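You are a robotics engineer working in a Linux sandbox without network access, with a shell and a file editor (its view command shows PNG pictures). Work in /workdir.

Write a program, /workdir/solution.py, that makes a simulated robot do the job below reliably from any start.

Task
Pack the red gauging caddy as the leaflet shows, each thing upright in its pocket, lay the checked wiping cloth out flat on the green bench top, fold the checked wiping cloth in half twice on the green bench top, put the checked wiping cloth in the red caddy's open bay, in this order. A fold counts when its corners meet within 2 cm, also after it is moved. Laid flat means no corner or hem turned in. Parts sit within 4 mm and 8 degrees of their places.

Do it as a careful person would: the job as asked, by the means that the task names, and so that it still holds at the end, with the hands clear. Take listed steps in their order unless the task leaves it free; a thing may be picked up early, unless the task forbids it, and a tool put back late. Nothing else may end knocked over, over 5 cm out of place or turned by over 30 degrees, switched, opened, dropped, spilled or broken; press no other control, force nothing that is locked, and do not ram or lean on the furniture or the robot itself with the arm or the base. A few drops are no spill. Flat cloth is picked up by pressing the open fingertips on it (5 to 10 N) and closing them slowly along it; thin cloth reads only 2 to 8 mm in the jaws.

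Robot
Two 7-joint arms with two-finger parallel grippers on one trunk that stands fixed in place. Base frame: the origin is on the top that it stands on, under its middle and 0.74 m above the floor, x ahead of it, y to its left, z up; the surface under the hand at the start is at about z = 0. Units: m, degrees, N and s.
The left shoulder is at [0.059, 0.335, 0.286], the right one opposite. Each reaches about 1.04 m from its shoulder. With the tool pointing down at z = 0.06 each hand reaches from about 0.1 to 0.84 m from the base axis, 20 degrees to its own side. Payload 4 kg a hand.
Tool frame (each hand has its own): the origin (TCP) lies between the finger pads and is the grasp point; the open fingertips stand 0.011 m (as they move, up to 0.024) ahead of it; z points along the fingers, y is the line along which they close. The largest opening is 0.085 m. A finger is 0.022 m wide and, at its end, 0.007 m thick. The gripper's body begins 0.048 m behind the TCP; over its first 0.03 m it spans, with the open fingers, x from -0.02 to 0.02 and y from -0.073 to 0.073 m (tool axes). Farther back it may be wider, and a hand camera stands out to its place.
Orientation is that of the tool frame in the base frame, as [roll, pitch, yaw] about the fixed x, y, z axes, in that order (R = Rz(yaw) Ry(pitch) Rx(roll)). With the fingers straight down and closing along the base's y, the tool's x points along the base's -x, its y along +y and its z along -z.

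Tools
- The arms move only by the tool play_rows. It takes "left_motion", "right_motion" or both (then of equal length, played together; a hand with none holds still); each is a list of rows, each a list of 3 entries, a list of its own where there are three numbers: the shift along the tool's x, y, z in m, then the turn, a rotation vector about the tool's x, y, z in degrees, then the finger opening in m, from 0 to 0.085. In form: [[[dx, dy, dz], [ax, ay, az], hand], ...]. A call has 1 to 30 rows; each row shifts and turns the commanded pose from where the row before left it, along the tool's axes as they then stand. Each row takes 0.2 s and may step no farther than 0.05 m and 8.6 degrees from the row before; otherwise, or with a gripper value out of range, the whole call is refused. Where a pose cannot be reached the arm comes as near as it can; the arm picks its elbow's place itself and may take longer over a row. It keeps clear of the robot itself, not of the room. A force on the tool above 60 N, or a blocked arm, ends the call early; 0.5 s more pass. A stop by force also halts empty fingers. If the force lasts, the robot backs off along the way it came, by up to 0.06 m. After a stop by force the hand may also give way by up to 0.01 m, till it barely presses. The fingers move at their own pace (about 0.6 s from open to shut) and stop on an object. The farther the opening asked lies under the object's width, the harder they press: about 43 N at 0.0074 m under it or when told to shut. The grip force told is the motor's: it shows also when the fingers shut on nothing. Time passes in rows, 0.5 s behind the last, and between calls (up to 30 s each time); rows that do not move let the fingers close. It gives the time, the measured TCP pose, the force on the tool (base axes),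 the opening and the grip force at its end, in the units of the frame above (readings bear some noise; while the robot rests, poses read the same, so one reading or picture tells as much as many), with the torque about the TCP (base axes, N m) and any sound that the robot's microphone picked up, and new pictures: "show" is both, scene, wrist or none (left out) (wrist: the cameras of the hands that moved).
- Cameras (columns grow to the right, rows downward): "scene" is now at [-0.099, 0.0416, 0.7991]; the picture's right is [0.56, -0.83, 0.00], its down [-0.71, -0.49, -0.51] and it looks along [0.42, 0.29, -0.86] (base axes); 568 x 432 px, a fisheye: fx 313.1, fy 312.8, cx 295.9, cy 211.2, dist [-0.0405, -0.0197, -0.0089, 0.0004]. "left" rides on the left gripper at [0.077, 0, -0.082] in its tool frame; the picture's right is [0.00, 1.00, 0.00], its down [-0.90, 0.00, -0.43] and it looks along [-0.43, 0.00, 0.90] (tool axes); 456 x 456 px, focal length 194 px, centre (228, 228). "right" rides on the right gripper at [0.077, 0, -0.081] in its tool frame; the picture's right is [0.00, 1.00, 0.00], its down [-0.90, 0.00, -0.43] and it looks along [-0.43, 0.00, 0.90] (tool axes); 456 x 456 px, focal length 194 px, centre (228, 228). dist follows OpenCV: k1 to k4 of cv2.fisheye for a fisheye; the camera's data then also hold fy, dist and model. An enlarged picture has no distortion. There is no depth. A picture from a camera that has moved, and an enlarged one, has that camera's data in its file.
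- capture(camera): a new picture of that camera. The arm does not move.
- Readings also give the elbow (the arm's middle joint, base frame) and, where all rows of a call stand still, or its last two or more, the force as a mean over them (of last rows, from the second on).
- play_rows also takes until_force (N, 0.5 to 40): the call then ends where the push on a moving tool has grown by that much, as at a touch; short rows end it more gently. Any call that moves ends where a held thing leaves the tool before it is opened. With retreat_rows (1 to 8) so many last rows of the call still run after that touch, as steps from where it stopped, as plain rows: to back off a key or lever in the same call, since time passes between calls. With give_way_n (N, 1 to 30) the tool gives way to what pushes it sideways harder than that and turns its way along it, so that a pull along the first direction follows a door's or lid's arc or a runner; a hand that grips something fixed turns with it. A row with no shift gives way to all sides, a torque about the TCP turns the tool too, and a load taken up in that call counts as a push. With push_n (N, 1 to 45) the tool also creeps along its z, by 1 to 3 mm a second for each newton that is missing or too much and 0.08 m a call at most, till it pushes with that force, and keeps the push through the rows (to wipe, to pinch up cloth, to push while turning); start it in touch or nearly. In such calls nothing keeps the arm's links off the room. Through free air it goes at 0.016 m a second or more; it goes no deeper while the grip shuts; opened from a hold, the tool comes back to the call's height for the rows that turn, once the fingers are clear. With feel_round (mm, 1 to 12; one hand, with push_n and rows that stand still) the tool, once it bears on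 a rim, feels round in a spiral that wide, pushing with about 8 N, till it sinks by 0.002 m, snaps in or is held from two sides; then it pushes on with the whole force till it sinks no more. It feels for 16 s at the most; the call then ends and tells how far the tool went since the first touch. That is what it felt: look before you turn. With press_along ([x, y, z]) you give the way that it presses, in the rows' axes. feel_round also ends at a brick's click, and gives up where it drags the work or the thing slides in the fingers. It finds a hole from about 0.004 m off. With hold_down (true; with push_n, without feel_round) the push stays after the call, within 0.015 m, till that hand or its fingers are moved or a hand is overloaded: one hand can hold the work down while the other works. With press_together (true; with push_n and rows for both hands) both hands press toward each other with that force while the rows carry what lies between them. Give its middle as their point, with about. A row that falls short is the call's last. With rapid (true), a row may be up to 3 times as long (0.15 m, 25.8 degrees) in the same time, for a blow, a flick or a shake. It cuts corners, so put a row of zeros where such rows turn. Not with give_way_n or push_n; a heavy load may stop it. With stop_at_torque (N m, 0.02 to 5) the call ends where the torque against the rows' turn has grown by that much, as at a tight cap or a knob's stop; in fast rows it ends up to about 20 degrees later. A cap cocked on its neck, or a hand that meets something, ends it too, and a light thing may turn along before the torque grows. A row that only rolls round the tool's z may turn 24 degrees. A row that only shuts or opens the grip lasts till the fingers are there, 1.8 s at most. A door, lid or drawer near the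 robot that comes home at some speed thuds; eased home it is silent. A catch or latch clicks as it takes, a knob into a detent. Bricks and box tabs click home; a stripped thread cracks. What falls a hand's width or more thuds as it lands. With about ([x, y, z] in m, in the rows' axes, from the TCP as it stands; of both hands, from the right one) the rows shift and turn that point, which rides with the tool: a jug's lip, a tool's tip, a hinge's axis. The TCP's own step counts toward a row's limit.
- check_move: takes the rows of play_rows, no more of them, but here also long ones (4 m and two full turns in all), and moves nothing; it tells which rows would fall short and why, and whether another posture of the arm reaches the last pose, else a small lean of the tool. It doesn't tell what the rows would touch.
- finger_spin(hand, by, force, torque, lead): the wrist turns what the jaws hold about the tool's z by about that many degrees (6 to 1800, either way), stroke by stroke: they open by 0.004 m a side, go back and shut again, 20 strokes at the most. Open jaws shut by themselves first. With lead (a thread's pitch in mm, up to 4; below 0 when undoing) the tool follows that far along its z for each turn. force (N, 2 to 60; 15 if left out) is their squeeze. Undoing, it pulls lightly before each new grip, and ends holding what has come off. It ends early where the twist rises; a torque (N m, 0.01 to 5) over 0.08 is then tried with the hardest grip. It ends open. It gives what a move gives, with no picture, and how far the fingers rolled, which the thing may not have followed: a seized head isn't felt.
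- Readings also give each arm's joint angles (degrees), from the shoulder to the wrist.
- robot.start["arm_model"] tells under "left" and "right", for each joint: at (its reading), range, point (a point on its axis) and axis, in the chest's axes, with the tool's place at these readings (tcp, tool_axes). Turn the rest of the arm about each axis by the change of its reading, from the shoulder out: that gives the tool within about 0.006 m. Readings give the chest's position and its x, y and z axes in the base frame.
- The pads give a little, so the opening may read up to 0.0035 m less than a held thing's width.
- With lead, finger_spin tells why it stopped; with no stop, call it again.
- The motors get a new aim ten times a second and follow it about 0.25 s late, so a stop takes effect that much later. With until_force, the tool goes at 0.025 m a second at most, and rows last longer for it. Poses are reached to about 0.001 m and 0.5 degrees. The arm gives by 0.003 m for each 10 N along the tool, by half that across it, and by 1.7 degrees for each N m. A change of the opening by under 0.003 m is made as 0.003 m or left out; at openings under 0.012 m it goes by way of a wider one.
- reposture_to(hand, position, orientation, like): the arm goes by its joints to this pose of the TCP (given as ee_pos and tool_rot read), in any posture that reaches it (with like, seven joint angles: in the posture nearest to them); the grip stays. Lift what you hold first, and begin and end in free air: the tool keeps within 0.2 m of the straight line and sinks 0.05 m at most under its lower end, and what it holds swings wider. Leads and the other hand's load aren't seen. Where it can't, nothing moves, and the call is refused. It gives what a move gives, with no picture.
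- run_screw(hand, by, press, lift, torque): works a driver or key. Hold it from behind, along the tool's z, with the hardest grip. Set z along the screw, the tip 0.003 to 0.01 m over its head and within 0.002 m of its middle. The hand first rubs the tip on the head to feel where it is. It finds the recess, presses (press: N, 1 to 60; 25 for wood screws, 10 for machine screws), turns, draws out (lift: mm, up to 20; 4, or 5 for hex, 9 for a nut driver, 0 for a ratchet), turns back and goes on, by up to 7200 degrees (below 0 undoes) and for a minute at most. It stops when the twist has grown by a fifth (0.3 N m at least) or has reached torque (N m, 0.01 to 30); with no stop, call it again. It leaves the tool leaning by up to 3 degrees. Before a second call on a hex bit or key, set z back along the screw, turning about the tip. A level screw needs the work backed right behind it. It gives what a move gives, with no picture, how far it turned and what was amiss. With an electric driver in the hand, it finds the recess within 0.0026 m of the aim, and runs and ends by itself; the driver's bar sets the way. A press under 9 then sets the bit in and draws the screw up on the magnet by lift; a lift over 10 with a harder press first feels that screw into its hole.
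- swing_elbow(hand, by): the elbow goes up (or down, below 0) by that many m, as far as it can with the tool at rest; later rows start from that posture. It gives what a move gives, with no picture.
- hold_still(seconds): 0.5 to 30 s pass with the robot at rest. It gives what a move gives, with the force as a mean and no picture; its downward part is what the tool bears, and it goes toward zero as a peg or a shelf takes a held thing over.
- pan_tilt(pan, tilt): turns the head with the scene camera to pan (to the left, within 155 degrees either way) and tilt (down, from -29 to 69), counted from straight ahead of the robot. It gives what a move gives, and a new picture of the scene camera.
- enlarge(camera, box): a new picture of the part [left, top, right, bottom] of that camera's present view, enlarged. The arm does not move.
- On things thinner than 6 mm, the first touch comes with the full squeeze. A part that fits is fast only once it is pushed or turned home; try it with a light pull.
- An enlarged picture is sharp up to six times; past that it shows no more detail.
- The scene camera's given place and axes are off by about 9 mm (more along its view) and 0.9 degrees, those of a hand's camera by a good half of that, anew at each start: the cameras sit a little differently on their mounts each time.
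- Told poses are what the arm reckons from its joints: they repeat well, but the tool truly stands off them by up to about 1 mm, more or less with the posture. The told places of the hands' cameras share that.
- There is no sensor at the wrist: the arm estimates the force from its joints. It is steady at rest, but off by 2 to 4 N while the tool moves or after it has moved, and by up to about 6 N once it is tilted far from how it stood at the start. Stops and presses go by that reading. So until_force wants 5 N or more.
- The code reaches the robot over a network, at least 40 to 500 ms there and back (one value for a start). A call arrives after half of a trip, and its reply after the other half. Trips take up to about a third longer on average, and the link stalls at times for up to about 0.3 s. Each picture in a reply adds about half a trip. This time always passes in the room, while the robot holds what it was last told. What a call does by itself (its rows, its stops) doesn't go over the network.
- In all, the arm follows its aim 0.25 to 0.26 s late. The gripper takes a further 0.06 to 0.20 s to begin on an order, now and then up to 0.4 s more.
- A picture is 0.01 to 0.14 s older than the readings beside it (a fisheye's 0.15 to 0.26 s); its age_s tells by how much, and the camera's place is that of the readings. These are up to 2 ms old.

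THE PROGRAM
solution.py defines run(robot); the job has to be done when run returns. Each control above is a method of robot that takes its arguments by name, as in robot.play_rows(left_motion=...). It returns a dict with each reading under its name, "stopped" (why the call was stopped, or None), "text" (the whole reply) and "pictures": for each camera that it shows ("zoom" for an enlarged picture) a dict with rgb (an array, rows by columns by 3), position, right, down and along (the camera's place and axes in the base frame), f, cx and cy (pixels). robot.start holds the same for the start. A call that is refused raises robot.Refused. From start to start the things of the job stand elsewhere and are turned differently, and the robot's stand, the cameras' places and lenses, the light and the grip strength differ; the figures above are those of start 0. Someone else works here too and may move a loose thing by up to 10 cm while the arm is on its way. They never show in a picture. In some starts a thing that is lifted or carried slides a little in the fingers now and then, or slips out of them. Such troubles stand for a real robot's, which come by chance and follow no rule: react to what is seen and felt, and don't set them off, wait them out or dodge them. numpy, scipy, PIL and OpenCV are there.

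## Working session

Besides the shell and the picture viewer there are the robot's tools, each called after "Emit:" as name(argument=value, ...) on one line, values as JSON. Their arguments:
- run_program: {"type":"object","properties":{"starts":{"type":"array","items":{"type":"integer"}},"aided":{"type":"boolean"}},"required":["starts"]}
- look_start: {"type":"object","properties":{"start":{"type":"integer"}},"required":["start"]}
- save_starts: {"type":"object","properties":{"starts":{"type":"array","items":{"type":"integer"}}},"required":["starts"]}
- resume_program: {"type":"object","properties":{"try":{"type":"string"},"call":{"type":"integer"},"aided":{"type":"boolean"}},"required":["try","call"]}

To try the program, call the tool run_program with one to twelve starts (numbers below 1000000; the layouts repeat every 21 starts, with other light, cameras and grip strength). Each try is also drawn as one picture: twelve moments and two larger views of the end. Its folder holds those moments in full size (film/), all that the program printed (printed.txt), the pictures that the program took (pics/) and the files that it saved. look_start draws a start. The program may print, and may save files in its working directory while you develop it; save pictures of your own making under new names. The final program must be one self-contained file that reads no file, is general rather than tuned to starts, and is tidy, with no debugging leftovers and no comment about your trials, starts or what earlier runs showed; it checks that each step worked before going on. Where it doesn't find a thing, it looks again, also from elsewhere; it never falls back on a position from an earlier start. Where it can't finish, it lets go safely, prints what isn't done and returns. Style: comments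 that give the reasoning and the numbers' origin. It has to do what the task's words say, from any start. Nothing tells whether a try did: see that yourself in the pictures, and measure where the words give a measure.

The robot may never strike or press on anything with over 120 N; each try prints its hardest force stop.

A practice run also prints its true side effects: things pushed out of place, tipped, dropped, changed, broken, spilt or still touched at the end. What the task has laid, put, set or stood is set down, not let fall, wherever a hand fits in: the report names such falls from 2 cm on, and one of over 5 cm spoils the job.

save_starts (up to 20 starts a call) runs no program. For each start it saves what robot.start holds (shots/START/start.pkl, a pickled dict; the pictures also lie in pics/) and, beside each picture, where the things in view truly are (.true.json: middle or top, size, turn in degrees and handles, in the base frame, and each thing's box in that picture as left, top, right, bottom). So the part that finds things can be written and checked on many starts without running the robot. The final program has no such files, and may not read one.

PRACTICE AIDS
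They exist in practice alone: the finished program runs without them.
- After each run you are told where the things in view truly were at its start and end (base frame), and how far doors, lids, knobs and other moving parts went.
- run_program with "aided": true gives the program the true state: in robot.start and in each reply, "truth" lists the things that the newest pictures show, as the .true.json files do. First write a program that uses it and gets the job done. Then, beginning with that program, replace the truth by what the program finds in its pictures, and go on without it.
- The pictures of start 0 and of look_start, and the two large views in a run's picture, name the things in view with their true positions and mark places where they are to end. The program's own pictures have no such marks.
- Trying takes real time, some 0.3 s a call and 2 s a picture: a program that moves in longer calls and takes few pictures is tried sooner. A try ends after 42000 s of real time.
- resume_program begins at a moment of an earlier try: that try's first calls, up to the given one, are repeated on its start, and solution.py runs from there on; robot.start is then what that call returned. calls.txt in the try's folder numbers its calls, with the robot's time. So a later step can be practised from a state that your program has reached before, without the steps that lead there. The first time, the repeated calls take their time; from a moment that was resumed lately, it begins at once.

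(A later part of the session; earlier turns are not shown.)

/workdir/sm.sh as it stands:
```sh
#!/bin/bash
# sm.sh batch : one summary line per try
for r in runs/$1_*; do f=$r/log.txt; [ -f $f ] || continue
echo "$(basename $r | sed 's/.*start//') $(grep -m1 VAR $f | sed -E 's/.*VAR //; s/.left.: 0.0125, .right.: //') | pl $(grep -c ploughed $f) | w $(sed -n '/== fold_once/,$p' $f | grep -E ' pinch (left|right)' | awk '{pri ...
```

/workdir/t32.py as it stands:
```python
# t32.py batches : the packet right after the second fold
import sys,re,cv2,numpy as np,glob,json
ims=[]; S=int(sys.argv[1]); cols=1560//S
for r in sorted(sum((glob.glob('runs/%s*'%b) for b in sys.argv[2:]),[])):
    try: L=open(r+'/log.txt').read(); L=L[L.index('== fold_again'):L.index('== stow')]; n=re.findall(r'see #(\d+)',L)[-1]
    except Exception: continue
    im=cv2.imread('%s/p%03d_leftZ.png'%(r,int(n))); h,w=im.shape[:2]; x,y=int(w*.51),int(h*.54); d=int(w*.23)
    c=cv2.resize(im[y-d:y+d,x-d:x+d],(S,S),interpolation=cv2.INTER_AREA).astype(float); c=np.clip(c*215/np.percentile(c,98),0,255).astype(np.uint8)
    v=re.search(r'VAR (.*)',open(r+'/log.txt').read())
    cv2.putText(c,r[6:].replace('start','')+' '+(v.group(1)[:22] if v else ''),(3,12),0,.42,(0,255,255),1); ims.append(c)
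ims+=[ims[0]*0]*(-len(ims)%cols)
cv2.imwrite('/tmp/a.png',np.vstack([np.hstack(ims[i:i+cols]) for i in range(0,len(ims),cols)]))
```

```bash
cd /workdir; sed -n 330,789p src/p3.py
```

```text
    def look_at(self, point, distance, side):
        """A close view of a point from above, and a little from that side or the opposite one."""
        options = []
        for hand, turn in itertools.product(HANDS, range(60, 301, 30)):
            back = -towards(bearing(point - SHOULDER[hand]) + turn)
            at, rot = self.viewpoint(hand, point + back * 0.04, distance, turn)
            gap = self.room.clearance([at], np.array([rot]), hand_balls(OPEN))[0]
            merit = (min(gap, 0.02) + 0.01 * abs(back @ side) - 0.02 * rot[2, 2] - 0.1 * crowding(hand, at)
                     - 0.00002 * abs(turn - 180) + 0.002 * (not self.is_parked(hand)))
            options.append((merit, hand, at, rot))
        for _, hand, at, rot in sorted(options, key=lambda option: -option[0])[:4]:
            self.park(OTHER[hand])
            if self.travel(hand, at, rot, OPEN):
                break
        close = self.rig.look_closely(hand, self.rig.look(hand), point + rings((0.3 * distance, 0), (0.03, 0.13)))
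        return TopView(close, point, 0.2, 0.0005)

    def examine(self, kind, point):
        """Find a thing near a point and tell how it rests; from afar a lying thing can
        look like a standing one. The second view is from its thinner side."""
        side = NO_LEAN
        for distance, least in ((0.36, 0.45), (0.26, 0.6)):
            found = [stray for stray in self.strays(self.look_at(point, distance, side), kind) if stray[0] > least]
            if not found:
                return False
            thing = max(found, key=lambda stray: stray[0])[1]
            point = flat(thing.place.at)
            side = towards(thing.place.yaw + 90 * np.ptp(thing.kind.body, axis=0)[:2].argmin())
        self.room.things.append(thing)
        return True

    def search(self, views):
        """Examine the likeliest patches of each missing thing's colour."""
        for kind in self.missing():
            hints = sorted((hint for view in views for hint in self.strays(view, kind)), key=lambda hint: -hint[0])
            tried = []
            for share, hint in hints:
                if share > 0.3 and len(tried) < 3 and all(length(hint.place.at - at) > 0.06 for at in tried):
                    tried.append(hint.place.at)
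                    if self.examine(kind, flat(hint.place.at)):
                        break

    def survey(self, first=False):
        """Find all loose things afresh: by the scene camera, and what it misses by the
        hands' cameras. Later on, whatever is not where it was may have fallen over."""
        room = self.room
        before, room.things = room.things, [thing for thing in room.things if thing.packed]
        for source, least in ((self.scene_views, 0.72), (self.hand_views, 0.62)):
            if self.missing():
                views = []
                for view in source():
                    views.append(view)
                    self.observe(view, least)
                    if not self.missing():
                        break
                if not first:
                    room.things = [thing for thing in room.things if any(
                        old.kind is thing.kind and length(old.place.at - thing.place.at) < 0.01 for old in before)]
                    self.search(views)
                    before = before + room.things


# ---------------------------------------------------------------- packing

CARRY_HEIGHT = 0.11  # of a carried thing's foot: over all but the thermometer
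SQUEEZE = 0.008      # asked under a thing's width: the jaws' full 43 N
TILTS = (0, 15, -15, 28, -28, 40, -40)


@dataclass
class Grip:
    """How a thing is taken and put in. The tool leans the same way at both ends,
    about its closing line, so the pads stay upright and so does the thing."""
    hand: str
    tip: float      # height of the fingertips over the thing's foot
    width: float
    slack: float    # room on each side of the thing on the way down
    tilt: float
    taking: float = 0.0
    putting: float = 0.0
    merit: float = 0.0
    shift: float = 0.0  # of the jaws along a fallen thing

    @property
    def opening(self):
        return self.width + 2 * self.slack

    def resembles(self, other):
        return ((self.hand, self.tilt, self.shift) == (other.hand, other.tilt, other.shift)
                and abs(wrap(self.taking - other.taking)) < 40)

    def pose(self, foot, heading):
        """The thing's axis crosses the pads' middle line 0.01 from their tips."""
        rot = attitude(heading, towards(heading) * self.tilt)
        height = self.tip - 0.01 * rot[2, 2] + 0.011 * abs(rot[2, 0])
        return foot + UP * height + rot[:, 2] * (0.01 - fingertip(self.width)), rot

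    def on(self, thing):
        """The pose in which the thing is taken."""
        return self.pose(thing.place.world([self.shift, 0, 0]), self.taking)

    def approach(self, thing, heading):
        """The TCP's places for the last look, just over the thing, and at the grip."""
        point, rot = self.pose(thing.place.world([self.shift, 0, 0]), heading)
        over = point + UP * (thing.kind.height + 0.01 - self.tip)
        back = (max(0.125, thing.kind.height + 0.045) - self.tip) / rot[2, 2]
        return [point + rot[:, 2] * back, over, point], rot

    def loaded_balls(self, thing):
        """The hand's balls with those of the thing that it holds."""
        point, rot = self.on(thing)
        load = (thing.place.world(thing.kind.body) - point) @ rot
        return np.vstack([hand_balls(self.width), np.column_stack([load, np.zeros(len(load))])])


class Packer(Worker):
    """Puts the things into their pockets, in the leaflet's order."""

    held = None  # the thing that is in a hand, and the grip on it

    def seat(self, step):
        """Where the foot of that step's thing belongs."""
        return self.room.caddy.world(flat(POCKETS[step][1]) + UP * POCKET_FLOOR)

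    def rate(self, grip, headings, stations, balls, **options):
        """The clearance at each heading, or -1 where the arm cannot follow."""
        ways = [stations(heading) for heading in headings]
        rots = np.array([rot for _, rot in ways])
        gaps = np.min([self.room.clearance(points, rots, balls, **options)
                       for points in zip(*[points for points, _ in ways])], 0)
        fine = [all(in_reach(grip.hand, point, rot) and 30 < wrist_turn(grip.hand, point, heading) < 330
                    for point in points) for (points, rot), heading in zip(ways, headings)]
        return np.where(fine, gaps, -1.0)

    def taking_gaps(self, thing, grip, headings):
        return self.rate(grip, headings, lambda heading: grip.approach(thing, heading),
                         hand_balls(grip.opening), but=thing, low=thing.kind.fallen)

    def grips(self, thing, step):
        """The ways to move a thing to its pocket. Clearance counts up to 0.012;
        beyond that an upright hand, a free arm and short moves decide."""
        kind, seat, found = thing.kind, self.seat(step), []
        for hand, (rank, (tip, width)), tilt in itertools.product(HANDS, enumerate(kind.grips), TILTS):
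            grip = Grip(hand, tip, width, 0.004, tilt)
            takes = puts = np.arange(0.0, 360.0, 15.0)
            if not kind.round:
                square = np.array([90, 270] if width < SLOT_LENGTH / 2 else [0, 180])
                takes, puts = thing.place.yaw + square, self.room.caddy.yaw + square

            def lowering(heading):
                point, rot = grip.pose(seat, heading)
                return [point + UP * CARRY_HEIGHT, point], rot

            # The fingertips end just over the block by design, so it is left out.
            put = self.rate(grip, puts, lowering, hand_balls(grip.opening), but=thing, caddy=False)
            turns = [np.array([wrist_turn(hand, at, heading) for heading in headings])
                     for at, headings in ((thing.place.at, takes), (seat, puts))]
            cost = (0.002 * rank + 0.0001 * abs(tilt) + 0.002 * self.is_parked(hand) + 0.1 * crowding(hand, thing.place.at)
                    + 0.00001 * (abs(turns[0][:, None] - turns[1][None]) + abs(turns[0][:, None] - 180)))
            for slack in (0.007, 0.004) if put.max() > 0 else ():
                gaps = np.minimum(self.taking_gaps(thing, Grip(hand, tip, width, slack, tilt), takes)[:, None], put)
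                merit = np.where(gaps > 0.001, np.minimum(gaps, 0.012) + slack / 2 - cost, -1)
                for _ in range(2):
                    i, j = np.unravel_index(merit.argmax(), merit.shape)
                    if merit[i, j] > -1:
                        found.append(Grip(hand, tip, width, slack, tilt, takes[i], puts[j], merit[i, j]))
                    merit[abs(wrap(takes - takes[i])) < 50] = -1
        return found

    def carrying(self, thing, grip, start, goal):
        """The way from a pose to where the held thing hangs over its goal."""
        over = (goal[0] + UP * CARRY_HEIGHT, goal[1])
        return self.room.route(grip.hand, start, over, grip.loaded_balls(thing), but=thing)

    def arm_agrees(self, thing, grip, goal):
        """Whether the robot confirms the whole move, with 0.012 to spare toward its trunk."""
        rig = self.rig
        points, rot = grip.approach(thing, grip.taking)
        lifted = points[-1] + UP * CARRY_HEIGHT
        way = self.room.route(grip.hand, rig.pose(grip.hand), (points[0], rot), hand_balls(OPEN))[::2]
        way += [(point, rot, None) for point in points + [lifted + unit(flat(POLE_AXIS - lifted)) * 0.012]]
        way += self.carrying(thing, grip, (lifted, rot), goal)[::2]
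        return rig.can_follow(grip.hand, way + [(*goal, None)])

    def make_room_for(self, hand):
        self.park(OTHER[hand])
        if self.rig.is_twisted(hand):
            self.park(hand)

    def plan(self, step, failed):
        """The thing and the best grip for a step, unlike those that have failed."""
        options = [(thing, grip) for thing in self.room.things
                   if thing.kind is POCKETS[step][0] and not thing.packed for grip in self.grips(thing, step)]
        options.sort(key=lambda option: -option[1].merit)
        refused = list(failed)
        for hand in dict.fromkeys(grip.hand for _, grip in options):
            self.make_room_for(hand)
            for thing, grip in options:
                if grip.hand == hand and not any(map(grip.resembles, refused)):
                    if self.arm_agrees(thing, grip, grip.pose(self.seat(step), grip.putting)):
                        return thing, grip
                    refused.append(grip)
        return None, None

    def confirm(self, thing, grip):
        """Look down from the hand: update the things around, and measure this one."""
        rig = self.rig
        wide = rig.look(grip.hand)
        view = TopView(wide, thing.place.at, 0.22, 0.001)
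        self.observe(view, 0.8)
        if thing in self.room.things:
            close = rig.look_closely(grip.hand, wide, thing.place.world(rings((0.04, 0), (0.03, thing.kind.height))))
            middle = view.points(view.cells(thing.place.at + UP * thing.kind.height * 0.7))
            for place, share in self.spot(TopView(close, middle, 0.11, 0.0004), thing.kind):
                if share > 0.68 and length(place.at - thing.place.at) < 0.02:
                    thing.place = place
                    if not thing.kind.round:
                        grip.taking += wrap(4 * (place.yaw - grip.taking)) / 4
                    return True
        return False

    def holds(self, grip):
        """The pads give by up to 0.0035; empty jaws would close by the whole squeeze."""
        return -0.005 < self.rig.width(grip.hand) - grip.width < 0.005

    def take(self, thing, grip):
        rig, hand = self.rig, grip.hand
        (_, over, point), rot = grip.approach(thing, grip.taking)
        rig.move(hand, [(over + UP * 0.01, rot, grip.opening), (over, rot, None), (over, rot, None)])
        rig.move(hand, [(point, rot, None)], step=0.02, until_force=6.0)
        if rig.is_at(hand, point, 0.004):
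            rig.jaws(hand, [grip.width + 0.003, grip.width - SQUEEZE, grip.width - SQUEEZE])
            if self.holds(grip):
                self.held = (thing, grip)
                rig.move(hand, [(point + UP * 0.03, rot, None), (point + UP * CARRY_HEIGHT, rot, None)], step=0.025)
                return True
            rig.jaws(hand, [grip.opening] * 3)
        rig.rise(hand, over[2] + 0.03)
        return False

    def carry(self, thing, grip, goal):
        """Bring the held thing over its goal. A slide in the fingers may stop the
        move as a slip does; the jaws' width tells which it was."""
        rig, hand = self.rig, grip.hand
        for _ in range(3):
            if not self.holds(grip):
                return False
            way = self.carrying(thing, grip, rig.pose(hand), goal)
            if LEFT_THE_TOOL not in (rig.move(hand, way, step=0.04) or ""):
                return self.holds(grip) and rig.is_at(hand, way[-1][0], 0.01) and rig.is_turned(hand, goal[1])
        return False

    def see_caddy(self, hand, span):
        """Measure the caddy's place anew from where the hand is; False if it is not there."""
        rig, room = self.rig, self.room
        around = room.caddy.world(BLOCK_MIDDLE + patch((-0.1, 0.1), (-0.08, 0.08), 0, 2))
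        filled = sum(thing.packed for thing in room.things)
        caddy, agreeing = locate_caddy(rig.look_closely(hand, rig.look(hand), around), room.caddy, filled, span)
        # One picture is good to about 0.0015, so a smaller shift is no news.
        if agreeing > 0.25 and length(caddy.world(BLOCK_MIDDLE) - room.caddy.world(BLOCK_MIDDLE)) > 0.002:
            room.move_caddy(caddy)
        return agreeing > 0.25

    def find_again(self, doubtful=None):
        """After a mishap: the caddy and every loose thing, afresh."""
        room = self.room
        for hand in HANDS:
            self.park(hand)
        room.things = [thing for thing in room.things if thing is not doubtful]
        caddy = find_caddy(TopView(self.rig.look("scene"), room.caddy.at, 0.4, 0.0025))
        if caddy and length(caddy.world(BLOCK_MIDDLE) - room.caddy.world(BLOCK_MIDDLE)) > 0.015:
            room.move_caddy(caddy)
            self.travel("left", *self.viewpoint("left", caddy.world(BLOCK_MIDDLE), 0.27), OPEN)
            self.see_caddy("left", 0.03)
        self.survey()

    def put_in(self, grip, step):
        """Lower the thing until it bears. The pockets have under 0.0005 of play, so
        where it lands on the rim the hand feels for the hole."""
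        rig, hand = self.rig, grip.hand
        point, rot = grip.pose(self.seat(step), grip.putting)
        depth = BLOCK_TOP - POCKET_FLOOR

        def is_in():
            return rig.pose(hand)[0][2] - point[2] < depth / 2

        rig.move(hand, [(point + UP * (depth + 0.02), rot, None)], step=0.025)
        rig.move(hand, [(point - UP * 0.005, rot, None)], step=0.02, until_force=6.0)
        for spiral in (4, 8):
            if not is_in() and self.holds(grip):
                rig.jaws(hand, [rig.asked[hand]] * 3, push_n=12, feel_round=spiral,
                         press_along=(rot.T @ -UP).tolist())
        return is_in()

    def let_go(self, grip, kind):
        rig, hand = self.rig, grip.hand
        rig.jaws(hand, [grip.width + 0.008] * 3)
        self.held = None
        point, rot = rig.pose(hand)
        clear = point + UP * (kind.height - grip.tip + 0.015)
        rig.move(hand, [(clear, rot, None), (clear + UP * 0.05, rot, OPEN)], step=0.025)

    def set_down(self, thing, grip, goal):
        """Set a thing that is still held down at a pose, or else where it was taken,
        and free the hand. A first touch in mid-air is the force reading's drift."""
        rig, hand = self.rig, grip.hand
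        for pose in (goal, grip.on(thing)):
            level = pose[0][2]
            if self.holds(grip):
                rig.rise(hand, level + CARRY_HEIGHT)
            if self.carry(thing, grip, pose):
                break
        for _ in range(2):
            point = rig.pose(hand)[0]
            if self.holds(grip) and point[2] > level + 0.005:
                rig.move(hand, [(flat(point) + UP * (level - 0.005), None, None)], step=0.02, until_force=6.0)
        self.let_go(grip, thing.kind.upright)

    def is_seated(self, hand, step):
        """Whether the step's thing shows at its pocket's place, sunk to the floor."""
        rig, kind, seat = self.rig, POCKETS[step][0], self.seat(step)
        close = rig.look_closely(hand, rig.look(hand), seat + rings((0.04, 0.03), (0.03, kind.height)))
        return any(share > 0.55 and length(place.at - seat) < 0.008 for place, share
                   in sightings(TopView(close, seat, 0.13, 0.0005, BLOCK_TOP), kind, POCKET_FLOOR, BLOCK_TOP))

    def move_thing(self, thing, grip, step, insist):
        """From over the measured thing to its pocket. False where it must be tried anew."""
        if not self.take(thing, grip):
            return False
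        if not (self.carry(thing, grip, grip.pose(self.seat(step), grip.putting))
                and (self.see_caddy(grip.hand, 0.015) or insist) and self.put_in(grip, step)):
            self.set_down(thing, grip, grip.on(thing))
            return False
        self.let_go(grip, thing.kind)
        thing.place, thing.packed = Place(self.seat(step), self.room.caddy.yaw), True
        for turn in (180, 100, 260):
            if self.is_seated(grip.hand, step):
                return True
            self.travel(grip.hand, *self.viewpoint(grip.hand, thing.place.at, 0.3, turn), OPEN)
        # The hand has felt it go in, so it counts as packed unless it turns up elsewhere.
        self.find_again(thing)
        lost = thing.kind in self.missing()
        self.room.things += [thing] * lost
        return lost

    def pickups(self, thing):
        """The grips on a fallen thing that have room, best first, each with whether a
        quarter turn of the hand then stands it up. For that the hand must lean
        toward the thing's top; the others serve to lay it where there is room."""
        (tip, across), size, found = thing.kind.grips[0], thing.kind.upright.height, []
        holds = [(turn, across, shift * size) for turn in (0, 180) for shift in (0, -0.25, 0.2)]
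        if size < OPEN - 0.016:
            holds += [(turn, size, -0.05 * size) for turn in (90, 270)]
        for hand, (turn, width, shift), tilt in itertools.product(HANDS, holds, TILTS + (52, -52)):
            rights = shift == 0 and tilt * towards(turn)[0] > 0
            for slack in (0.008, 0.004):
                grip = Grip(hand, tip, width, slack, tilt, thing.place.yaw + turn, shift=shift)
                gap = self.taking_gaps(thing, grip, [grip.taking])[0]
                if gap > 0.001:
                    grip.merit = (min(gap, 0.012) + slack / 2 - 0.1 * crowding(hand, thing.place.at)
                                  + (0.015 if rights else -0.0001 * abs(tilt) - 0.1 * abs(shift)))
                    found.append((grip, rights))
                    break
        return sorted(found, key=lambda option: -option[0].merit)

    def free_spots(self, near):
        """Places on the bare bench top with their merit: room all round, and a short way."""
        for hand in HANDS:
            self.park(hand)
        view = TopView(self.rig.look("scene"), near, 0.5, 0.004)
        room_round = ndimage.distance_transform_edt(view.closed(view.bench(), 0.008))[::10, ::10] * view.cell
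        spots = [(spot, min(free, 0.09) - 0.1 * length(spot - near))
                 for spot, free in zip(view.grid[::10, ::10].reshape(-1, 3), room_round.ravel())
                 if free > 0.04 and min(length(flat(spot - base)) for base in (POLE_AXIS, *SHOULDER.values())) > 0.17]
        return sorted(spots, key=lambda spot: -spot[1])[:60]

    def landings(self, thing, grip, rights, spots):
        """Up to three poses, each with its spot, that leave a fallen thing standing,
        or lying so that it can be stood up next."""
        kind, hand, found = thing.kind, grip.hand, []
        start = grip.on(thing)
        point, rot = thing.place.local(start[0]), yawed(-thing.place.yaw) @ start[1]
        if rights:
            point, rot = (point - kind.foot) @ kind.turn, kind.turn.T @ rot
        for (spot, merit), yaw in itertools.product(spots, range(0, 360, 30)):
            at, turned = spot + yawed(yaw) @ point, yawed(yaw) @ rot
            twist = abs(wrist_turn(hand, at, heading_and_lean(turned)[0]) - 180)
            if twist < (100 if rights else 140) and all(in_reach(hand, at + UP * up, turned) for up in (0, CARRY_HEIGHT)):
                found.append((merit - 0.0002 * twist - 0.5 * crowding(hand, at), (at, turned), Place(spot, yaw)))
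        balls, following = grip.loaded_balls(thing), Grip(hand, *kind.grips[0], 0.008, -15)

        def has_room(goal, place):
            if self.room.clearance([goal[0]], goal[1][None], np.vstack([balls, hand_balls(OPEN)]), low=True, but=thing) < 0.008:
                return False
            if not rights and self.taking_gaps(Thing(kind, place), following, [place.yaw + 180]) < 0.008:
                return False
            way = self.carrying(thing, grip, (start[0] + UP * CARRY_HEIGHT, start[1]), goal)
            points, rots = (np.array([station[part] for station in way]) for part in (0, 1))
            # With the hand nearly level, the elbow swings out sideways by 0.16 more than the wrist.
            from_wall = (points[-1] - rots[-1][:, 2] * WRIST_TO_TCP) @ self.room.bench.v - self.room.bench.wall
            return from_wall > 0.16 * rights and self.room.clearance(points, rots, balls, but=thing).min() > 0.002

        found.sort(key=lambda landing: -landing[0])
        return itertools.islice(((goal, place.at) for _, goal, place in found[:120:2] if has_room(goal, place)), 3)

    def stand_up(self, thing, failed):
        """Stand a fallen thing on a free spot, or lay it there if that is all that the
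        room round it allows. False where it was not found there afterwards."""
        spots = self.free_spots(thing.place.at)
        options = ((grip, goal, spot, rights) for grip, rights in self.pickups(thing)[:30]
                   if not any(map(grip.resembles, failed)) for goal, spot in self.landings(thing, grip, rights, spots))
        grip, goal, spot, rights = next((option for option in options if self.arm_agrees(thing, *option[:2])), [None] * 4)
        if grip is None:
            raise GiveUp("the fallen %s cannot be reached" % thing.kind.name)
        (lookout, _, _), rot = grip.approach(thing, grip.taking)
        taken = self.travel(grip.hand, lookout, rot, OPEN) and self.take(thing, grip)
        if taken:
            self.set_down(thing, grip, goal)
            if rights and thing.kind.upright is THERMOMETER:
                self.thermometer_spot = spot
        else:
            failed.append(grip)
        self.park(grip.hand)
        self.room.things.remove(thing)
        return taken and self.examine(thing.kind.upright, spot)

    def pack_step(self, step):
        kind, failed, failed_fallen, mishaps = POCKETS[step][0], [], [], 0
        for _ in range(12):
            thing, grip = self.plan(step, failed)
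            if thing is None:
                failed = []
                fallen = [thing for thing in self.room.things if thing.kind in FALLEN[kind]]
                if not (fallen and self.stand_up(fallen[0], failed_fallen)):
                    self.find_again()
                continue
            (lookout, _, _), rot = grip.approach(thing, grip.taking)
            self.travel(grip.hand, lookout, rot, OPEN)
            planned = thing.place.at
            if not self.confirm(thing, grip):
                # If it has been moved but is still in view, it is known anew by now.
                if thing in self.room.things:
                    failed.append(grip)
                    self.find_again(thing)
            elif length(thing.place.at - planned) < 0.015:
                if (self.taking_gaps(thing, grip, [grip.taking])[0] < 0.001
                        or not self.arm_agrees(thing, grip, grip.pose(self.seat(step), grip.putting))):
                    failed.append(grip)
                elif self.move_thing(thing, grip, step, insist=mishaps > 0):
                    return
                else:
                    mishaps += 1
                    failed += [grip] * (mishaps > 1)
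                    self.find_again(thing)
        raise GiveUp("the %s is not in its pocket" % kind.name)

    def pack(self):
        self.survey(first=True)
        for step in range(len(POCKETS)):
            self.pack_step(step)
```

Emit:
run_program(starts=[140,141,142,143,144,145,146,147,148,149,150,151], aided=true)

```text
start 140: the program ran to its end; ended at 537 s after 325 calls; force stops 0; side effects: none; picture: runs/051_start140/film.png
truly, at the start (base frame, m): dip bottle middle [0.239, 0.181, 0.048], turned -25.0 degrees; dip bottle middle [0.107, 0.249, 0.048], turned -29.0 degrees; dip tape middle [0.019, 0.093, 0.032], turned -107.0 degrees; water paste tub middle [0.205, 0.087, 0.026], turned -116.0 degrees; fuel paste tub middle [0.031, 0.182, 0.029], turned -144.0 degrees; dip weight middle [0.282, 0.131, 0.044], turned -162.0 degrees; safety torch middle [0.266, -0.054, 0.048], turned 46.0 degrees; cased thermometer middle [0.117, -0.018, 0.072], turned -135.0 degrees; checked wiping cloth middle [0.525, 0.646, 0.004], its own corners [[0.478, 0.68, 0.002], [0.322, 0.56, 0.014], [0.617, 0.647, 0.002], [0.727, 0.718, 0.001]], 69% lying open; green bench top top [0.403, 0.304, 0.0], turned -135.0 degrees; red caddy's open bay top [0.218, 0.425, 0.004], turned -135.0 degrees; leaflet middle [0.593, 0.221, 0.133], turned -128.0 degrees; gauging caddy middle [0.269, 0.375, 0.019], turned -135.0 degrees
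truly, at the end (base frame, m): dip bottle middle [0.412, 0.328, 0.056], turned 20.0 degrees; dip bottle middle [0.368, 0.284, 0.056], turned -103.0 degrees; dip tape middle [0.309, 0.232, 0.04], turned -135.0 degrees; water paste tub middle [0.361, 0.382, 0.034], turned -56.0 degrees; fuel paste tub middle [0.324, 0.346, 0.037], turned -8.0 degrees; dip weight middle [0.288, 0.317, 0.052], turned -117.0 degrees; safety torch middle [0.26, 0.285, 0.056], turned 135.0 degrees; cased thermometer middle [0.315, 0.284, 0.076], turned -59.0 degrees; checked wiping cloth middle [0.221, 0.427, 0.009], its own corners [[0.324, 0.425, 0.005], [0.322, 0.433, 0.01], [0.333, 0.428, 0.008], [0.329, 0.427, 0.006]], 27% lying open; green bench top top [0.403, 0.304, 0.0], turned -135.0 degrees; red caddy's open bay top [0.219, 0.425, 0.004], turned -135.0 degrees

start 141: the program ran to its end; ended at 481 s after 301 calls; force stops 0; side effects: none; picture: runs/051_start141/film.png
truly, at the start (base frame, m): dip bottle middle [0.144, 0.283, 0.048], turned -111.0 degrees; dip bottle middle [0.151, -0.139, 0.048], turned 76.0 degrees; dip tape middle [0.057, 0.176, 0.032], turned -18.0 degrees; water paste tub middle [0.194, 0.19, 0.026], turned 51.0 degrees; fuel paste tub middle [0.253, -0.045, 0.029], turned 27.0 degrees; dip weight middle [0.279, 0.136, 0.044], turned 41.0 degrees; safety torch middle [0.202, 0.045, 0.048], turned 47.0 degrees; cased thermometer middle [0.117, -0.018, 0.072], turned -135.0 degrees; checked wiping cloth middle [0.554, 0.628, 0.004], its own corners [[0.506, 0.661, 0.002], [0.352, 0.539, 0.014], [0.646, 0.631, 0.002], [0.755, 0.705, 0.001]], 70% lying open; green bench top top [0.403, 0.304, 0.0], turned -135.0 degrees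; red caddy's open bay top [0.218, 0.425, 0.004], turned -135.0 degrees; leaflet middle [0.514, 0.1, 0.133], turned -138.0 degrees; gauging caddy middle [0.269, 0.375, 0.019], turned -135.0 degrees
truly, at the end (base frame, m): dip bottle middle [0.368, 0.285, 0.056], turned 174.0 degrees; dip bottle middle [0.412, 0.329, 0.056], turned 151.0 degrees; dip tape middle [0.31, 0.232, 0.04], turned -135.0 degrees; water paste tub middle [0.361, 0.382, 0.034], turned 96.0 degrees; fuel paste tub middle [0.324, 0.345, 0.037], turned 162.0 degrees; dip weight middle [0.287, 0.318, 0.052], turned 86.0 degrees; safety torch middle [0.261, 0.284, 0.056], turned 137.0 degrees; cased thermometer middle [0.316, 0.284, 0.076], turned -60.0 degrees; checked wiping cloth middle [0.217, 0.426, 0.01], its own corners [[0.32, 0.422, 0.005], [0.319, 0.436, 0.011], [0.33, 0.43, 0.006], [0.324, 0.428, 0.007]], 27% lying open; green bench top top [0.403, 0.304, 0.0], turned -135.0 degrees; red caddy's open bay top [0.219, 0.425, 0.004], turned -135.0 degrees

start 142: the program ran to its end; ended at 600 s after 302 calls; force stops 0; side effects: none; picture: runs/051_start142/film.png
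truly, at the start (base frame, m): dip bottle middle [0.032, 0.205, 0.048], turned -151.0 degrees; dip bottle middle [0.232, -0.05, 0.048], turned 80.0 degrees; dip tape middle [0.14, 0.284, 0.032], turned 1.0 degrees; water paste tub middle [0.085, 0.143, 0.026], turned -55.0 degrees; fuel paste tub middle [0.266, 0.14, 0.029], turned -77.0 degrees; dip weight middle [0.294, 0.071, 0.044], turned -30.0 degrees; safety torch middle [0.217, -0.158, 0.048], turned -101.0 degrees; cased thermometer middle [0.117, -0.018, 0.072], turned -135.0 degrees; checked wiping cloth middle [0.501, 0.638, 0.004], its own corners [[0.462, 0.682, 0.002], [0.283, 0.6, 0.014], [0.59, 0.621, 0.002], [0.714, 0.664, 0.001]], 69% lying open; green bench top top [0.403, 0.304, 0.0], turned -135.0 degrees; red caddy's open bay top [0.218, 0.425, 0.004], turned -135.0 degrees; leaflet middle [0.572, 0.194, 0.133], turned -123.0 degrees; gauging caddy middle [0.269, 0.375, 0.019], turned -135.0 degrees
truly, at the end (base frame, m): dip bottle middle [0.367, 0.285, 0.056], turned -106.0 degrees; dip bottle middle [0.411, 0.328, 0.056], turned 140.0 degrees; dip tape middle [0.309, 0.233, 0.04], turned -135.0 degrees; water paste tub middle [0.36, 0.382, 0.034], turned 86.0 degrees; fuel paste tub middle [0.324, 0.345, 0.037], turned 28.0 degrees; dip weight middle [0.287, 0.317, 0.052], turned 30.0 degrees; safety torch middle [0.261, 0.285, 0.056], turned -10.0 degrees; cased thermometer middle [0.316, 0.283, 0.076], turned -58.0 degrees; checked wiping cloth middle [0.219, 0.425, 0.009], its own corners [[0.32, 0.421, 0.005], [0.32, 0.436, 0.012], [0.332, 0.431, 0.005], [0.327, 0.426, 0.006]], 27% lying open; green bench top top [0.403, 0.304, 0.0], turned -135.0 degrees; red caddy's open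 bay top [0.219, 0.425, 0.004], turned -135.0 degrees

start 143: the program ran to its end; ended at 2 s after 2 calls; force stops 0; side effects: none; picture: runs/051_start143/film.png
truly, at the start (base frame, m): dip bottle middle [0.254, 0.161, 0.048], turned -105.0 degrees; dip bottle middle [0.131, 0.076, 0.048], turned 149.0 degrees; dip tape middle [0.229, -0.015, 0.032], turned 49.0 degrees; water paste tub middle [0.11, 0.185, 0.026], turned -101.0 degrees; fuel paste tub middle [0.192, 0.121, 0.029], turned -144.0 degrees; dip weight middle [0.142, 0.275, 0.044], turned -171.0 degrees; safety torch middle [0.13, -0.147, 0.048], turned -151.0 degrees; cased thermometer middle [0.117, -0.018, 0.072], turned -135.0 degrees; checked wiping cloth middle [0.515, 0.634, 0.004], its own corners [[0.467, 0.667, 0.002], [0.315, 0.542, 0.014], [0.606, 0.639, 0.002], [0.714, 0.715, 0.001]], 70% lying open; green bench top top [0.403, 0.304, 0.0], turned -135.0 degrees; red caddy's open bay top [0.218, 0.425, 0.004], turned -135.0 degrees; leaflet middle [0.524, 0.15, 0.133], turned -139.0 degrees; gauging caddy middle [0.269, 0.375, 0.019], turned -135.0 degrees
truly, at the end (base frame, m): dip bottle middle [0.254, 0.161, 0.048], turned -105.0 degrees; dip bottle middle [0.131, 0.076, 0.048], turned 149.0 degrees; dip tape middle [0.229, -0.015, 0.032], turned 49.0 degrees; water paste tub middle [0.11, 0.185, 0.026], turned -101.0 degrees; fuel paste tub middle [0.192, 0.121, 0.029], turned -144.0 degrees; dip weight middle [0.142, 0.275, 0.044], turned -171.0 degrees; safety torch middle [0.13, -0.147, 0.048], turned -151.0 degrees; cased thermometer middle [0.117, -0.018, 0.072], turned -135.0 degrees; checked wiping cloth middle [0.515, 0.634, 0.004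], its own corners [[0.467, 0.667, 0.002], [0.315, 0.542, 0.014], [0.606, 0.639, 0.002], [0.714, 0.715, 0.001]], 70% lying open; green bench top top [0.403, 0.304, 0.0], turned -135.0 degrees; red caddy's open bay top [0.218, 0.425, 0.004], turned -135.0 degrees; leaflet middle [0.524, 0.15, 0.133], turned -139.0 degrees; gauging caddy middle [0.269, 0.375, 0.019], turned -135.0 degrees

start 144: the simulator could not run this start; take another

start 145: the program ran to its end; ended at 512 s after 299 calls; force stops 0; side effects: none; picture: runs/051_start145/film.png
truly, at the start (base frame, m): dip bottle middle [0.166, 0.055, 0.048], turned 125.0 degrees; dip bottle middle [0.173, -0.113, 0.048], turned 146.0 degrees; dip tape middle [0.14, 0.213, 0.032], turned -45.0 degrees; water paste tub middle [0.203, 0.203, 0.026], turned -59.0 degrees; fuel paste tub middle [0.267, 0.016, 0.029], turned 100.0 degrees; dip weight middle [0.337, 0.11, 0.044], turned 24.0 degrees; safety torch middle [0.075, 0.231, 0.048], turned -97.0 degrees; cased thermometer middle [0.117, -0.018, 0.072], turned -135.0 degrees; checked wiping cloth middle [0.52, 0.634, 0.004], its own corners [[0.469, 0.662, 0.002], [0.33, 0.522, 0.014], [0.611, 0.647, 0.002], [0.711, 0.733, 0.001]], 69% lying open; green bench top top [0.403, 0.304, 0.0], turned -135.0 degrees; red caddy's open bay top [0.218, 0.425, 0.004], turned -135.0 degrees; leaflet middle [0.555, 0.248, 0.133], turned -133.0 degrees; gauging caddy middle [0.269, 0.375, 0.019], turned -135.0 degrees
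truly, at the end (base frame, m): dip bottle middle [0.368, 0.284, 0.056], turned -160.0 degrees; dip bottle middle [0.412, 0.328, 0.056], turned -139.0 degrees; dip tape middle [0.31, 0.232, 0.04], turned -134.0 degrees; water paste tub middle [0.361, 0.381, 0.034], turned -13.0 degrees; fuel paste tub middle [0.324, 0.345, 0.037], turned -139.0 degrees; dip weight middle [0.288, 0.316, 0.052], turned -50.0 degrees; safety torch middle [0.26, 0.284, 0.056], turned 8.0 degrees; cased thermometer middle [0.317, 0.284, 0.076], turned -60.0 degrees; checked wiping cloth middle [0.22, 0.423, 0.009], its own corners [[0.322, 0.421, 0.005], [0.321, 0.428, 0.013], [0.333, 0.427, 0.006], [0.329, 0.423, 0.006]], 27% lying open; green bench top top [0.403, 0.304, 0.0], turned -135.0 degrees; red caddy's open bay top [0.218, 0.425, 0.004], turned -135.0 degrees

start 146: the program ran to its end; ended at 583 s after 382 calls; force stops 0; side effects: none; picture: runs/051_start146/film.png
truly, at the start (base frame, m): dip bottle middle [0.288, -0.088, 0.048], turned 45.0 degrees; dip bottle middle [0.241, -0.032, 0.048], turned -39.0 degrees; dip tape middle [0.276, 0.138, 0.032], turned -13.0 degrees; water paste tub middle [0.211, 0.216, 0.026], turned 57.0 degrees; fuel paste tub middle [0.177, 0.049, 0.029], turned -161.0 degrees; dip weight middle [0.126, 0.237, 0.044], turned 69.0 degrees; safety torch middle [0.13, 0.105, 0.048], turned 17.0 degrees; cased thermometer middle [0.117, -0.018, 0.072], turned -135.0 degrees; checked wiping cloth middle [0.528, 0.59, 0.004], its own corners [[0.486, 0.63, 0.002], [0.315, 0.532, 0.014], [0.619, 0.58, 0.002], [0.738, 0.635, 0.001]], 69% lying open; green bench top top [0.403, 0.304, 0.0], turned -135.0 degrees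; red caddy's open bay top [0.218, 0.425, 0.004], turned -135.0 degrees; leaflet middle [0.545, 0.137, 0.133], turned -130.0 degrees; gauging caddy middle [0.269, 0.375, 0.019], turned -135.0 degrees
truly, at the end (base frame, m): dip bottle middle [0.412, 0.328, 0.056], turned 104.0 degrees; dip bottle middle [0.368, 0.284, 0.056], turned 36.0 degrees; dip tape middle [0.31, 0.231, 0.04], turned 45.0 degrees; water paste tub middle [0.361, 0.381, 0.034], turned 105.0 degrees; fuel paste tub middle [0.325, 0.345, 0.037], turned -26.0 degrees; dip weight middle [0.287, 0.317, 0.052], turned -20.0 degrees; safety torch middle [0.26, 0.284, 0.056], turned 3.0 degrees; cased thermometer middle [0.315, 0.284, 0.076], turned -150.0 degrees; checked wiping cloth middle [0.219, 0.425, 0.009], its own corners [[0.323, 0.423, 0.005], [0.319, 0.432, 0.012], [0.331, 0.426, 0.008], [0.329, 0.426, 0.007]], 27% lying open; green bench top top [0.403, 0.304, 0.0], turned -135.0 degrees; red caddy's open bay top [0.219, 0.425, 0.004], turned -135.0 degrees

start 147: the program ran to its end; ended at 553 s after 321 calls; force stops 0; side effects: none; picture: runs/051_start147/film.png
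truly, at the start (base frame, m): dip bottle middle [0.298, 0.128, 0.048], turned -137.0 degrees; dip bottle middle [0.243, 0.079, 0.048], turned -117.0 degrees; dip tape middle [0.052, 0.214, 0.032], turned -108.0 degrees; water paste tub middle [0.218, -0.088, 0.026], turned 87.0 degrees; fuel paste tub middle [0.141, 0.153, 0.029], turned -145.0 degrees; dip weight middle [0.173, 0.233, 0.044], turned -79.0 degrees; safety torch middle [0.194, 0.035, 0.048], turned 150.0 degrees; cased thermometer middle [0.117, -0.018, 0.072], turned -135.0 degrees; checked wiping cloth middle [0.543, 0.629, 0.004], its own corners [[0.499, 0.669, 0.002], [0.331, 0.567, 0.014], [0.634, 0.62, 0.002], [0.751, 0.679, 0.001]], 69% lying open; green bench top top [0.403, 0.304, 0.0], turned -135.0 degrees; red caddy's open bay top [0.218, 0.425, 0.004], turned -135.0 degrees; leaflet middle [0.519, 0.106, 0.133], turned -142.0 degrees; gauging caddy middle [0.269, 0.375, 0.019], turned -135.0 degrees
truly, at the end (base frame, m): dip bottle middle [0.412, 0.328, 0.056], turned -93.0 degrees; dip bottle middle [0.367, 0.284, 0.056], turned -72.0 degrees; dip tape middle [0.309, 0.232, 0.04], turned -135.0 degrees; water paste tub middle [0.361, 0.382, 0.034], turned 168.0 degrees; fuel paste tub middle [0.325, 0.345, 0.037], turned -25.0 degrees; dip weight middle [0.288, 0.316, 0.052], turned -19.0 degrees; safety torch middle [0.261, 0.284, 0.056], turned -120.0 degrees; cased thermometer middle [0.316, 0.283, 0.076], turned -58.0 degrees; checked wiping cloth middle [0.459, 0.581, 0.011], its own corners [[0.562, 0.575, 0.006], [0.577, 0.569, 0.001], [0.583, 0.572, 0.011], [0.486, 0.62, 0.003]], 27% lying open; red caddy's open bay top [0.218, 0.425, 0.004], turned -135.0 degrees

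start 148: the program ran to its end; ended at 474 s after 303 calls; force stops 0; side effects: none; picture: runs/051_start148/film.png
truly, at the start (base frame, m): dip bottle middle [0.311, 0.118, 0.048], turned -59.0 degrees; dip bottle middle [0.179, -0.044, 0.048], turned -111.0 degrees; dip tape middle [0.153, 0.183, 0.032], turned 154.0 degrees; water paste tub middle [0.243, 0.081, 0.026], turned 42.0 degrees; fuel paste tub middle [0.04, 0.237, 0.029], turned -153.0 degrees; dip weight middle [0.225, 0.148, 0.044], turned -175.0 degrees; safety torch middle [0.179, 0.099, 0.048], turned 155.0 degrees; cased thermometer middle [0.117, -0.018, 0.072], turned -135.0 degrees; checked wiping cloth middle [0.512, 0.63, 0.004], its own corners [[0.464, 0.663, 0.002], [0.312, 0.537, 0.014], [0.604, 0.635, 0.002], [0.711, 0.711, 0.001]], 69% lying open; green bench top top [0.403, 0.304, 0.0], turned -135.0 degrees; red caddy's open bay top [0.218, 0.425, 0.004], turned -135.0 degrees; leaflet middle [0.533, 0.13, 0.133], turned -134.0 degrees; gauging caddy middle [0.269, 0.375, 0.019], turned -135.0 degrees
truly, at the end (base frame, m): dip bottle middle [0.411, 0.327, 0.056], turned -14.0 degrees; dip bottle middle [0.368, 0.284, 0.056], turned -36.0 degrees; dip tape middle [0.31, 0.231, 0.04], turned 45.0 degrees; water paste tub middle [0.361, 0.381, 0.034], turned 102.0 degrees; fuel paste tub middle [0.325, 0.345, 0.037], turned -18.0 degrees; dip weight middle [0.287, 0.316, 0.052], turned -130.0 degrees; safety torch middle [0.261, 0.284, 0.056], turned -115.0 degrees; cased thermometer middle [0.316, 0.283, 0.076], turned -59.0 degrees; checked wiping cloth middle [0.225, 0.426, 0.011], its own corners [[0.329, 0.426, 0.005], [0.323, 0.43, 0.011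], [0.337, 0.428, 0.008], [0.335, 0.426, 0.007]], 25% lying open; green bench top top [0.403, 0.304, 0.0], turned -135.0 degrees; red caddy's open bay top [0.218, 0.425, 0.004], turned -135.0 degrees

start 149: the program ran to its end; ended at 606 s after 306 calls; force stops 0; side effects: none; picture: runs/051_start149/film.png
truly, at the start (base frame, m): dip bottle middle [0.305, 0.135, 0.048], turned -130.0 degrees; dip bottle middle [0.101, 0.233, 0.048], turned -79.0 degrees; dip tape middle [0.121, 0.073, 0.032], turned 85.0 degrees; water paste tub middle [0.2, 0.139, 0.026], turned 61.0 degrees; fuel paste tub middle [0.194, 0.004, 0.029], turned -86.0 degrees; dip weight middle [0.23, 0.082, 0.044], turned 33.0 degrees; safety torch middle [0.261, -0.026, 0.048], turned 18.0 degrees; cased thermometer middle [0.117, -0.018, 0.072], turned -135.0 degrees; checked wiping cloth middle [0.519, 0.596, 0.004], its own corners [[0.47, 0.629, 0.002], [0.317, 0.505, 0.014], [0.61, 0.599, 0.002], [0.719, 0.673, 0.001]], 69% lying open; green bench top top [0.403, 0.304, 0.0], turned -135.0 degrees; red caddy's open bay top [0.218, 0.425, 0.004], turned -135.0 degrees; leaflet middle [0.489, 0.114, 0.133], turned -136.0 degrees; gauging caddy middle [0.269, 0.375, 0.019], turned -135.0 degrees
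truly, at the end (base frame, m): dip bottle middle [0.411, 0.328, 0.056], turned -85.0 degrees; dip bottle middle [0.368, 0.284, 0.056], turned -94.0 degrees; dip tape middle [0.309, 0.232, 0.04], turned 45.0 degrees; water paste tub middle [0.361, 0.382, 0.034], turned 125.0 degrees; fuel paste tub middle [0.325, 0.345, 0.037], turned 50.0 degrees; dip weight middle [0.287, 0.316, 0.052], turned 123.0 degrees; safety torch middle [0.261, 0.284, 0.056], turned 39.0 degrees; cased thermometer middle [0.316, 0.284, 0.076], turned -149.0 degrees; checked wiping cloth middle [0.221, 0.427, 0.01], its own corners [[0.325, 0.425, 0.005], [0.321, 0.432, 0.01], [0.333, 0.429, 0.008], [0.331, 0.426, 0.007]], 27% lying open; green bench top top [0.403, 0.304, 0.0], turned -135.0 degrees; red caddy's open bay top [0.219, 0.425, 0.004], turned -135.0 degrees

start 150: the simulator could not run this start; take another

start 151: the program ran to its end; ended at 526 s after 305 calls; force stops 0; side effects: none; picture: runs/051_start151/film.png
truly, at the start (base frame, m): dip bottle middle [0.115, 0.092, 0.048], turned 76.0 degrees; dip bottle middle [0.188, 0.162, 0.048], turned 27.0 degrees; dip tape middle [-0.004, 0.152, 0.032], turned -93.0 degrees; water paste tub middle [0.192, -0.087, 0.026], turned 45.0 degrees; fuel paste tub middle [0.182, 0.045, 0.029], turned -81.0 degrees; dip weight middle [0.28, 0.075, 0.044], turned 96.0 degrees; safety torch middle [0.114, 0.245, 0.048], turned 115.0 degrees; cased thermometer middle [0.117, -0.018, 0.072], turned -135.0 degrees; checked wiping cloth middle [0.536, 0.587, 0.004], its own corners [[0.488, 0.621, 0.002], [0.333, 0.5, 0.014], [0.628, 0.589, 0.002], [0.737, 0.661, 0.001]], 70% lying open; green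 bench top top [0.403, 0.304, 0.0], turned -135.0 degrees; red caddy's open bay top [0.218, 0.425, 0.004], turned -135.0 degrees; leaflet middle [0.548, 0.133, 0.133], turned -139.0 degrees; gauging caddy middle [0.269, 0.375, 0.019], turned -135.0 degrees
truly, at the end (base frame, m): dip bottle middle [0.411, 0.327, 0.056], turned 151.0 degrees; dip bottle middle [0.368, 0.284, 0.056], turned 102.0 degrees; dip tape middle [0.31, 0.232, 0.04], turned 44.0 degrees; water paste tub middle [0.36, 0.381, 0.034], turned 120.0 degrees; fuel paste tub middle [0.324, 0.345, 0.037], turned 54.0 degrees; dip weight middle [0.287, 0.317, 0.052], turned 171.0 degrees; safety torch middle [0.261, 0.284, 0.056], turned -170.0 degrees; cased thermometer middle [0.316, 0.283, 0.076], turned -60.0 degrees; checked wiping cloth middle [0.218, 0.43, 0.009], its own corners [[0.321, 0.422, 0.005], [0.322, 0.438, 0.01], [0.332, 0.429, 0.005], [0.323, 0.429, 0.005]], 27% lying open; green bench top top [0.403, 0.304, 0.0], turned -135.0 degrees; red caddy's open bay top [0.218, 0.425, 0.004], turned -135.0 degrees
```

```bash
cd /workdir; ./sm.sh 051; python t30.py 051; python t32.py 260 051; grep -H "NEAR" runs/051*/log.txt | awk '$NF<5' | cut -c10-80
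```

```text
140 8 roll x 1 aside x 1.5 | pl 0 | w l4.8 r2.5 | M1 -5,-9 0,-6 | 13 13 12 | stowed True 
141 5 roll x 1 aside x 1.5 | pl 0 | w l3.6 r2.4 | M1 -4,-7 1,-5 | 14 15 15 | stowed True 
142 9 roll x 1 aside x 1 | pl 0 | w l3.6 r4.0 | M1 -5,-8 0,-4 | 17 16 17 | stowed True 
143 2 roll x 1 aside x 1.5 | pl 0 | w | M1  | | GIVEUP the green bench top was not found 
145 7 roll x 1 aside x 1.25 | pl 0 | w l2.4 r2.4 | M1 -5,-6 -3,-9 | 15 16 14 | stowed True 
146 6 roll x 1 aside x 1 | pl 0 | w l4.0 r2.5 | M1 -2,-7 1,-4 | 12 12 14 | stowed True 
147 0 roll x 1 aside x 1 | pl 0 | w l2.4 r2.4 | M1 -4,-7 -21,1 | | GIVEUP the cloth's fold is not neat 
148 1 roll x 1 aside x 1.25 | pl 0 | w l3.6 r2.8 | M1 -7,-7 -4,-9 | 13 14 14 | stowed True 
149 4 roll x 1 aside x 1.25 | pl 0 | w l4.0 r4.3 | M1 -4,-7 -2,-6 | 10 10 13 | stowed True 
151 3 roll x 1 aside x 1 | pl 0 | w l2.6 r2.9 | M1 -3,-12 -5,-1 | 15 16 17 | stowed True 
51_140 3 b -4  -3   7   0 z 7  1  3  5 =13 | b -4  -2   6   1 z 7  0  2  4 =14 | b  0  -7   4   2 z 5 10  8  6 =12
51_141 3 b -3  -2   5   0 z 8  1  6  6 =14 | b -2  -2   4   0 z 7  1  5  6 =14 | b  3  -8   4   1 z 5 11  6  7 =15
51_142 3 b -2  -2   6  -2 z 7  1  4  5 =17 | b -1  -4   5   0 z 6  0  3  4 =16 | b  2  -9   3   3 z 5 12  5  6 =17
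51_145 3 b -6   0   6   0 z 8  1  5  6 =15 | b -5   0   5   0 z 8  0  2  4 =16 | b -0  -6   4   4 z 5 13  6  6 =14
51_146 3 b -3  -2   6  -0 z 9  1  3  5 =12 | b -2  -3   5   0 z 9  1  2  4 =12 | b  1  -8   5   3 z 5 12  8  7 =14
51_148 3 b -6  -0   7  -0 z 7  1  4  5 =14 | b -6  -0   6   0 z 6  0  3  5 =14 | b -1  -8   4   4 z 5 11  8  7 =15
51_149 3 b -4  -2   4   2 z 7  1  4  6 =10 | b -2  -2   4   1 z 7  1  4  5 =10 | b  0  -7   3   4 z 5 10  8  7 =12
51_151 3 b -2  -2   8  -3 z 8  1  6  6 =16 | b -2  -2   8  -3 z 8  1  5  6 =17 | b  3  -8   5  -1 z 5 10  5  5 =17
edge-F2 a [-0.9  0.3  0.4  0.2] [0.4 0.3 0.5 0.4] b [ 0.7 -0.3 -0.7  0.3] [0.7 0.6 0.5 0.7]
bay-edge a [-1.2  1.5 -0.2 -0.1] [0.4 0.6 0.7 0.8] b [ 4.2 -5.5 -1.4  2.6] [1.3 0.9 0.8 1. ]
```

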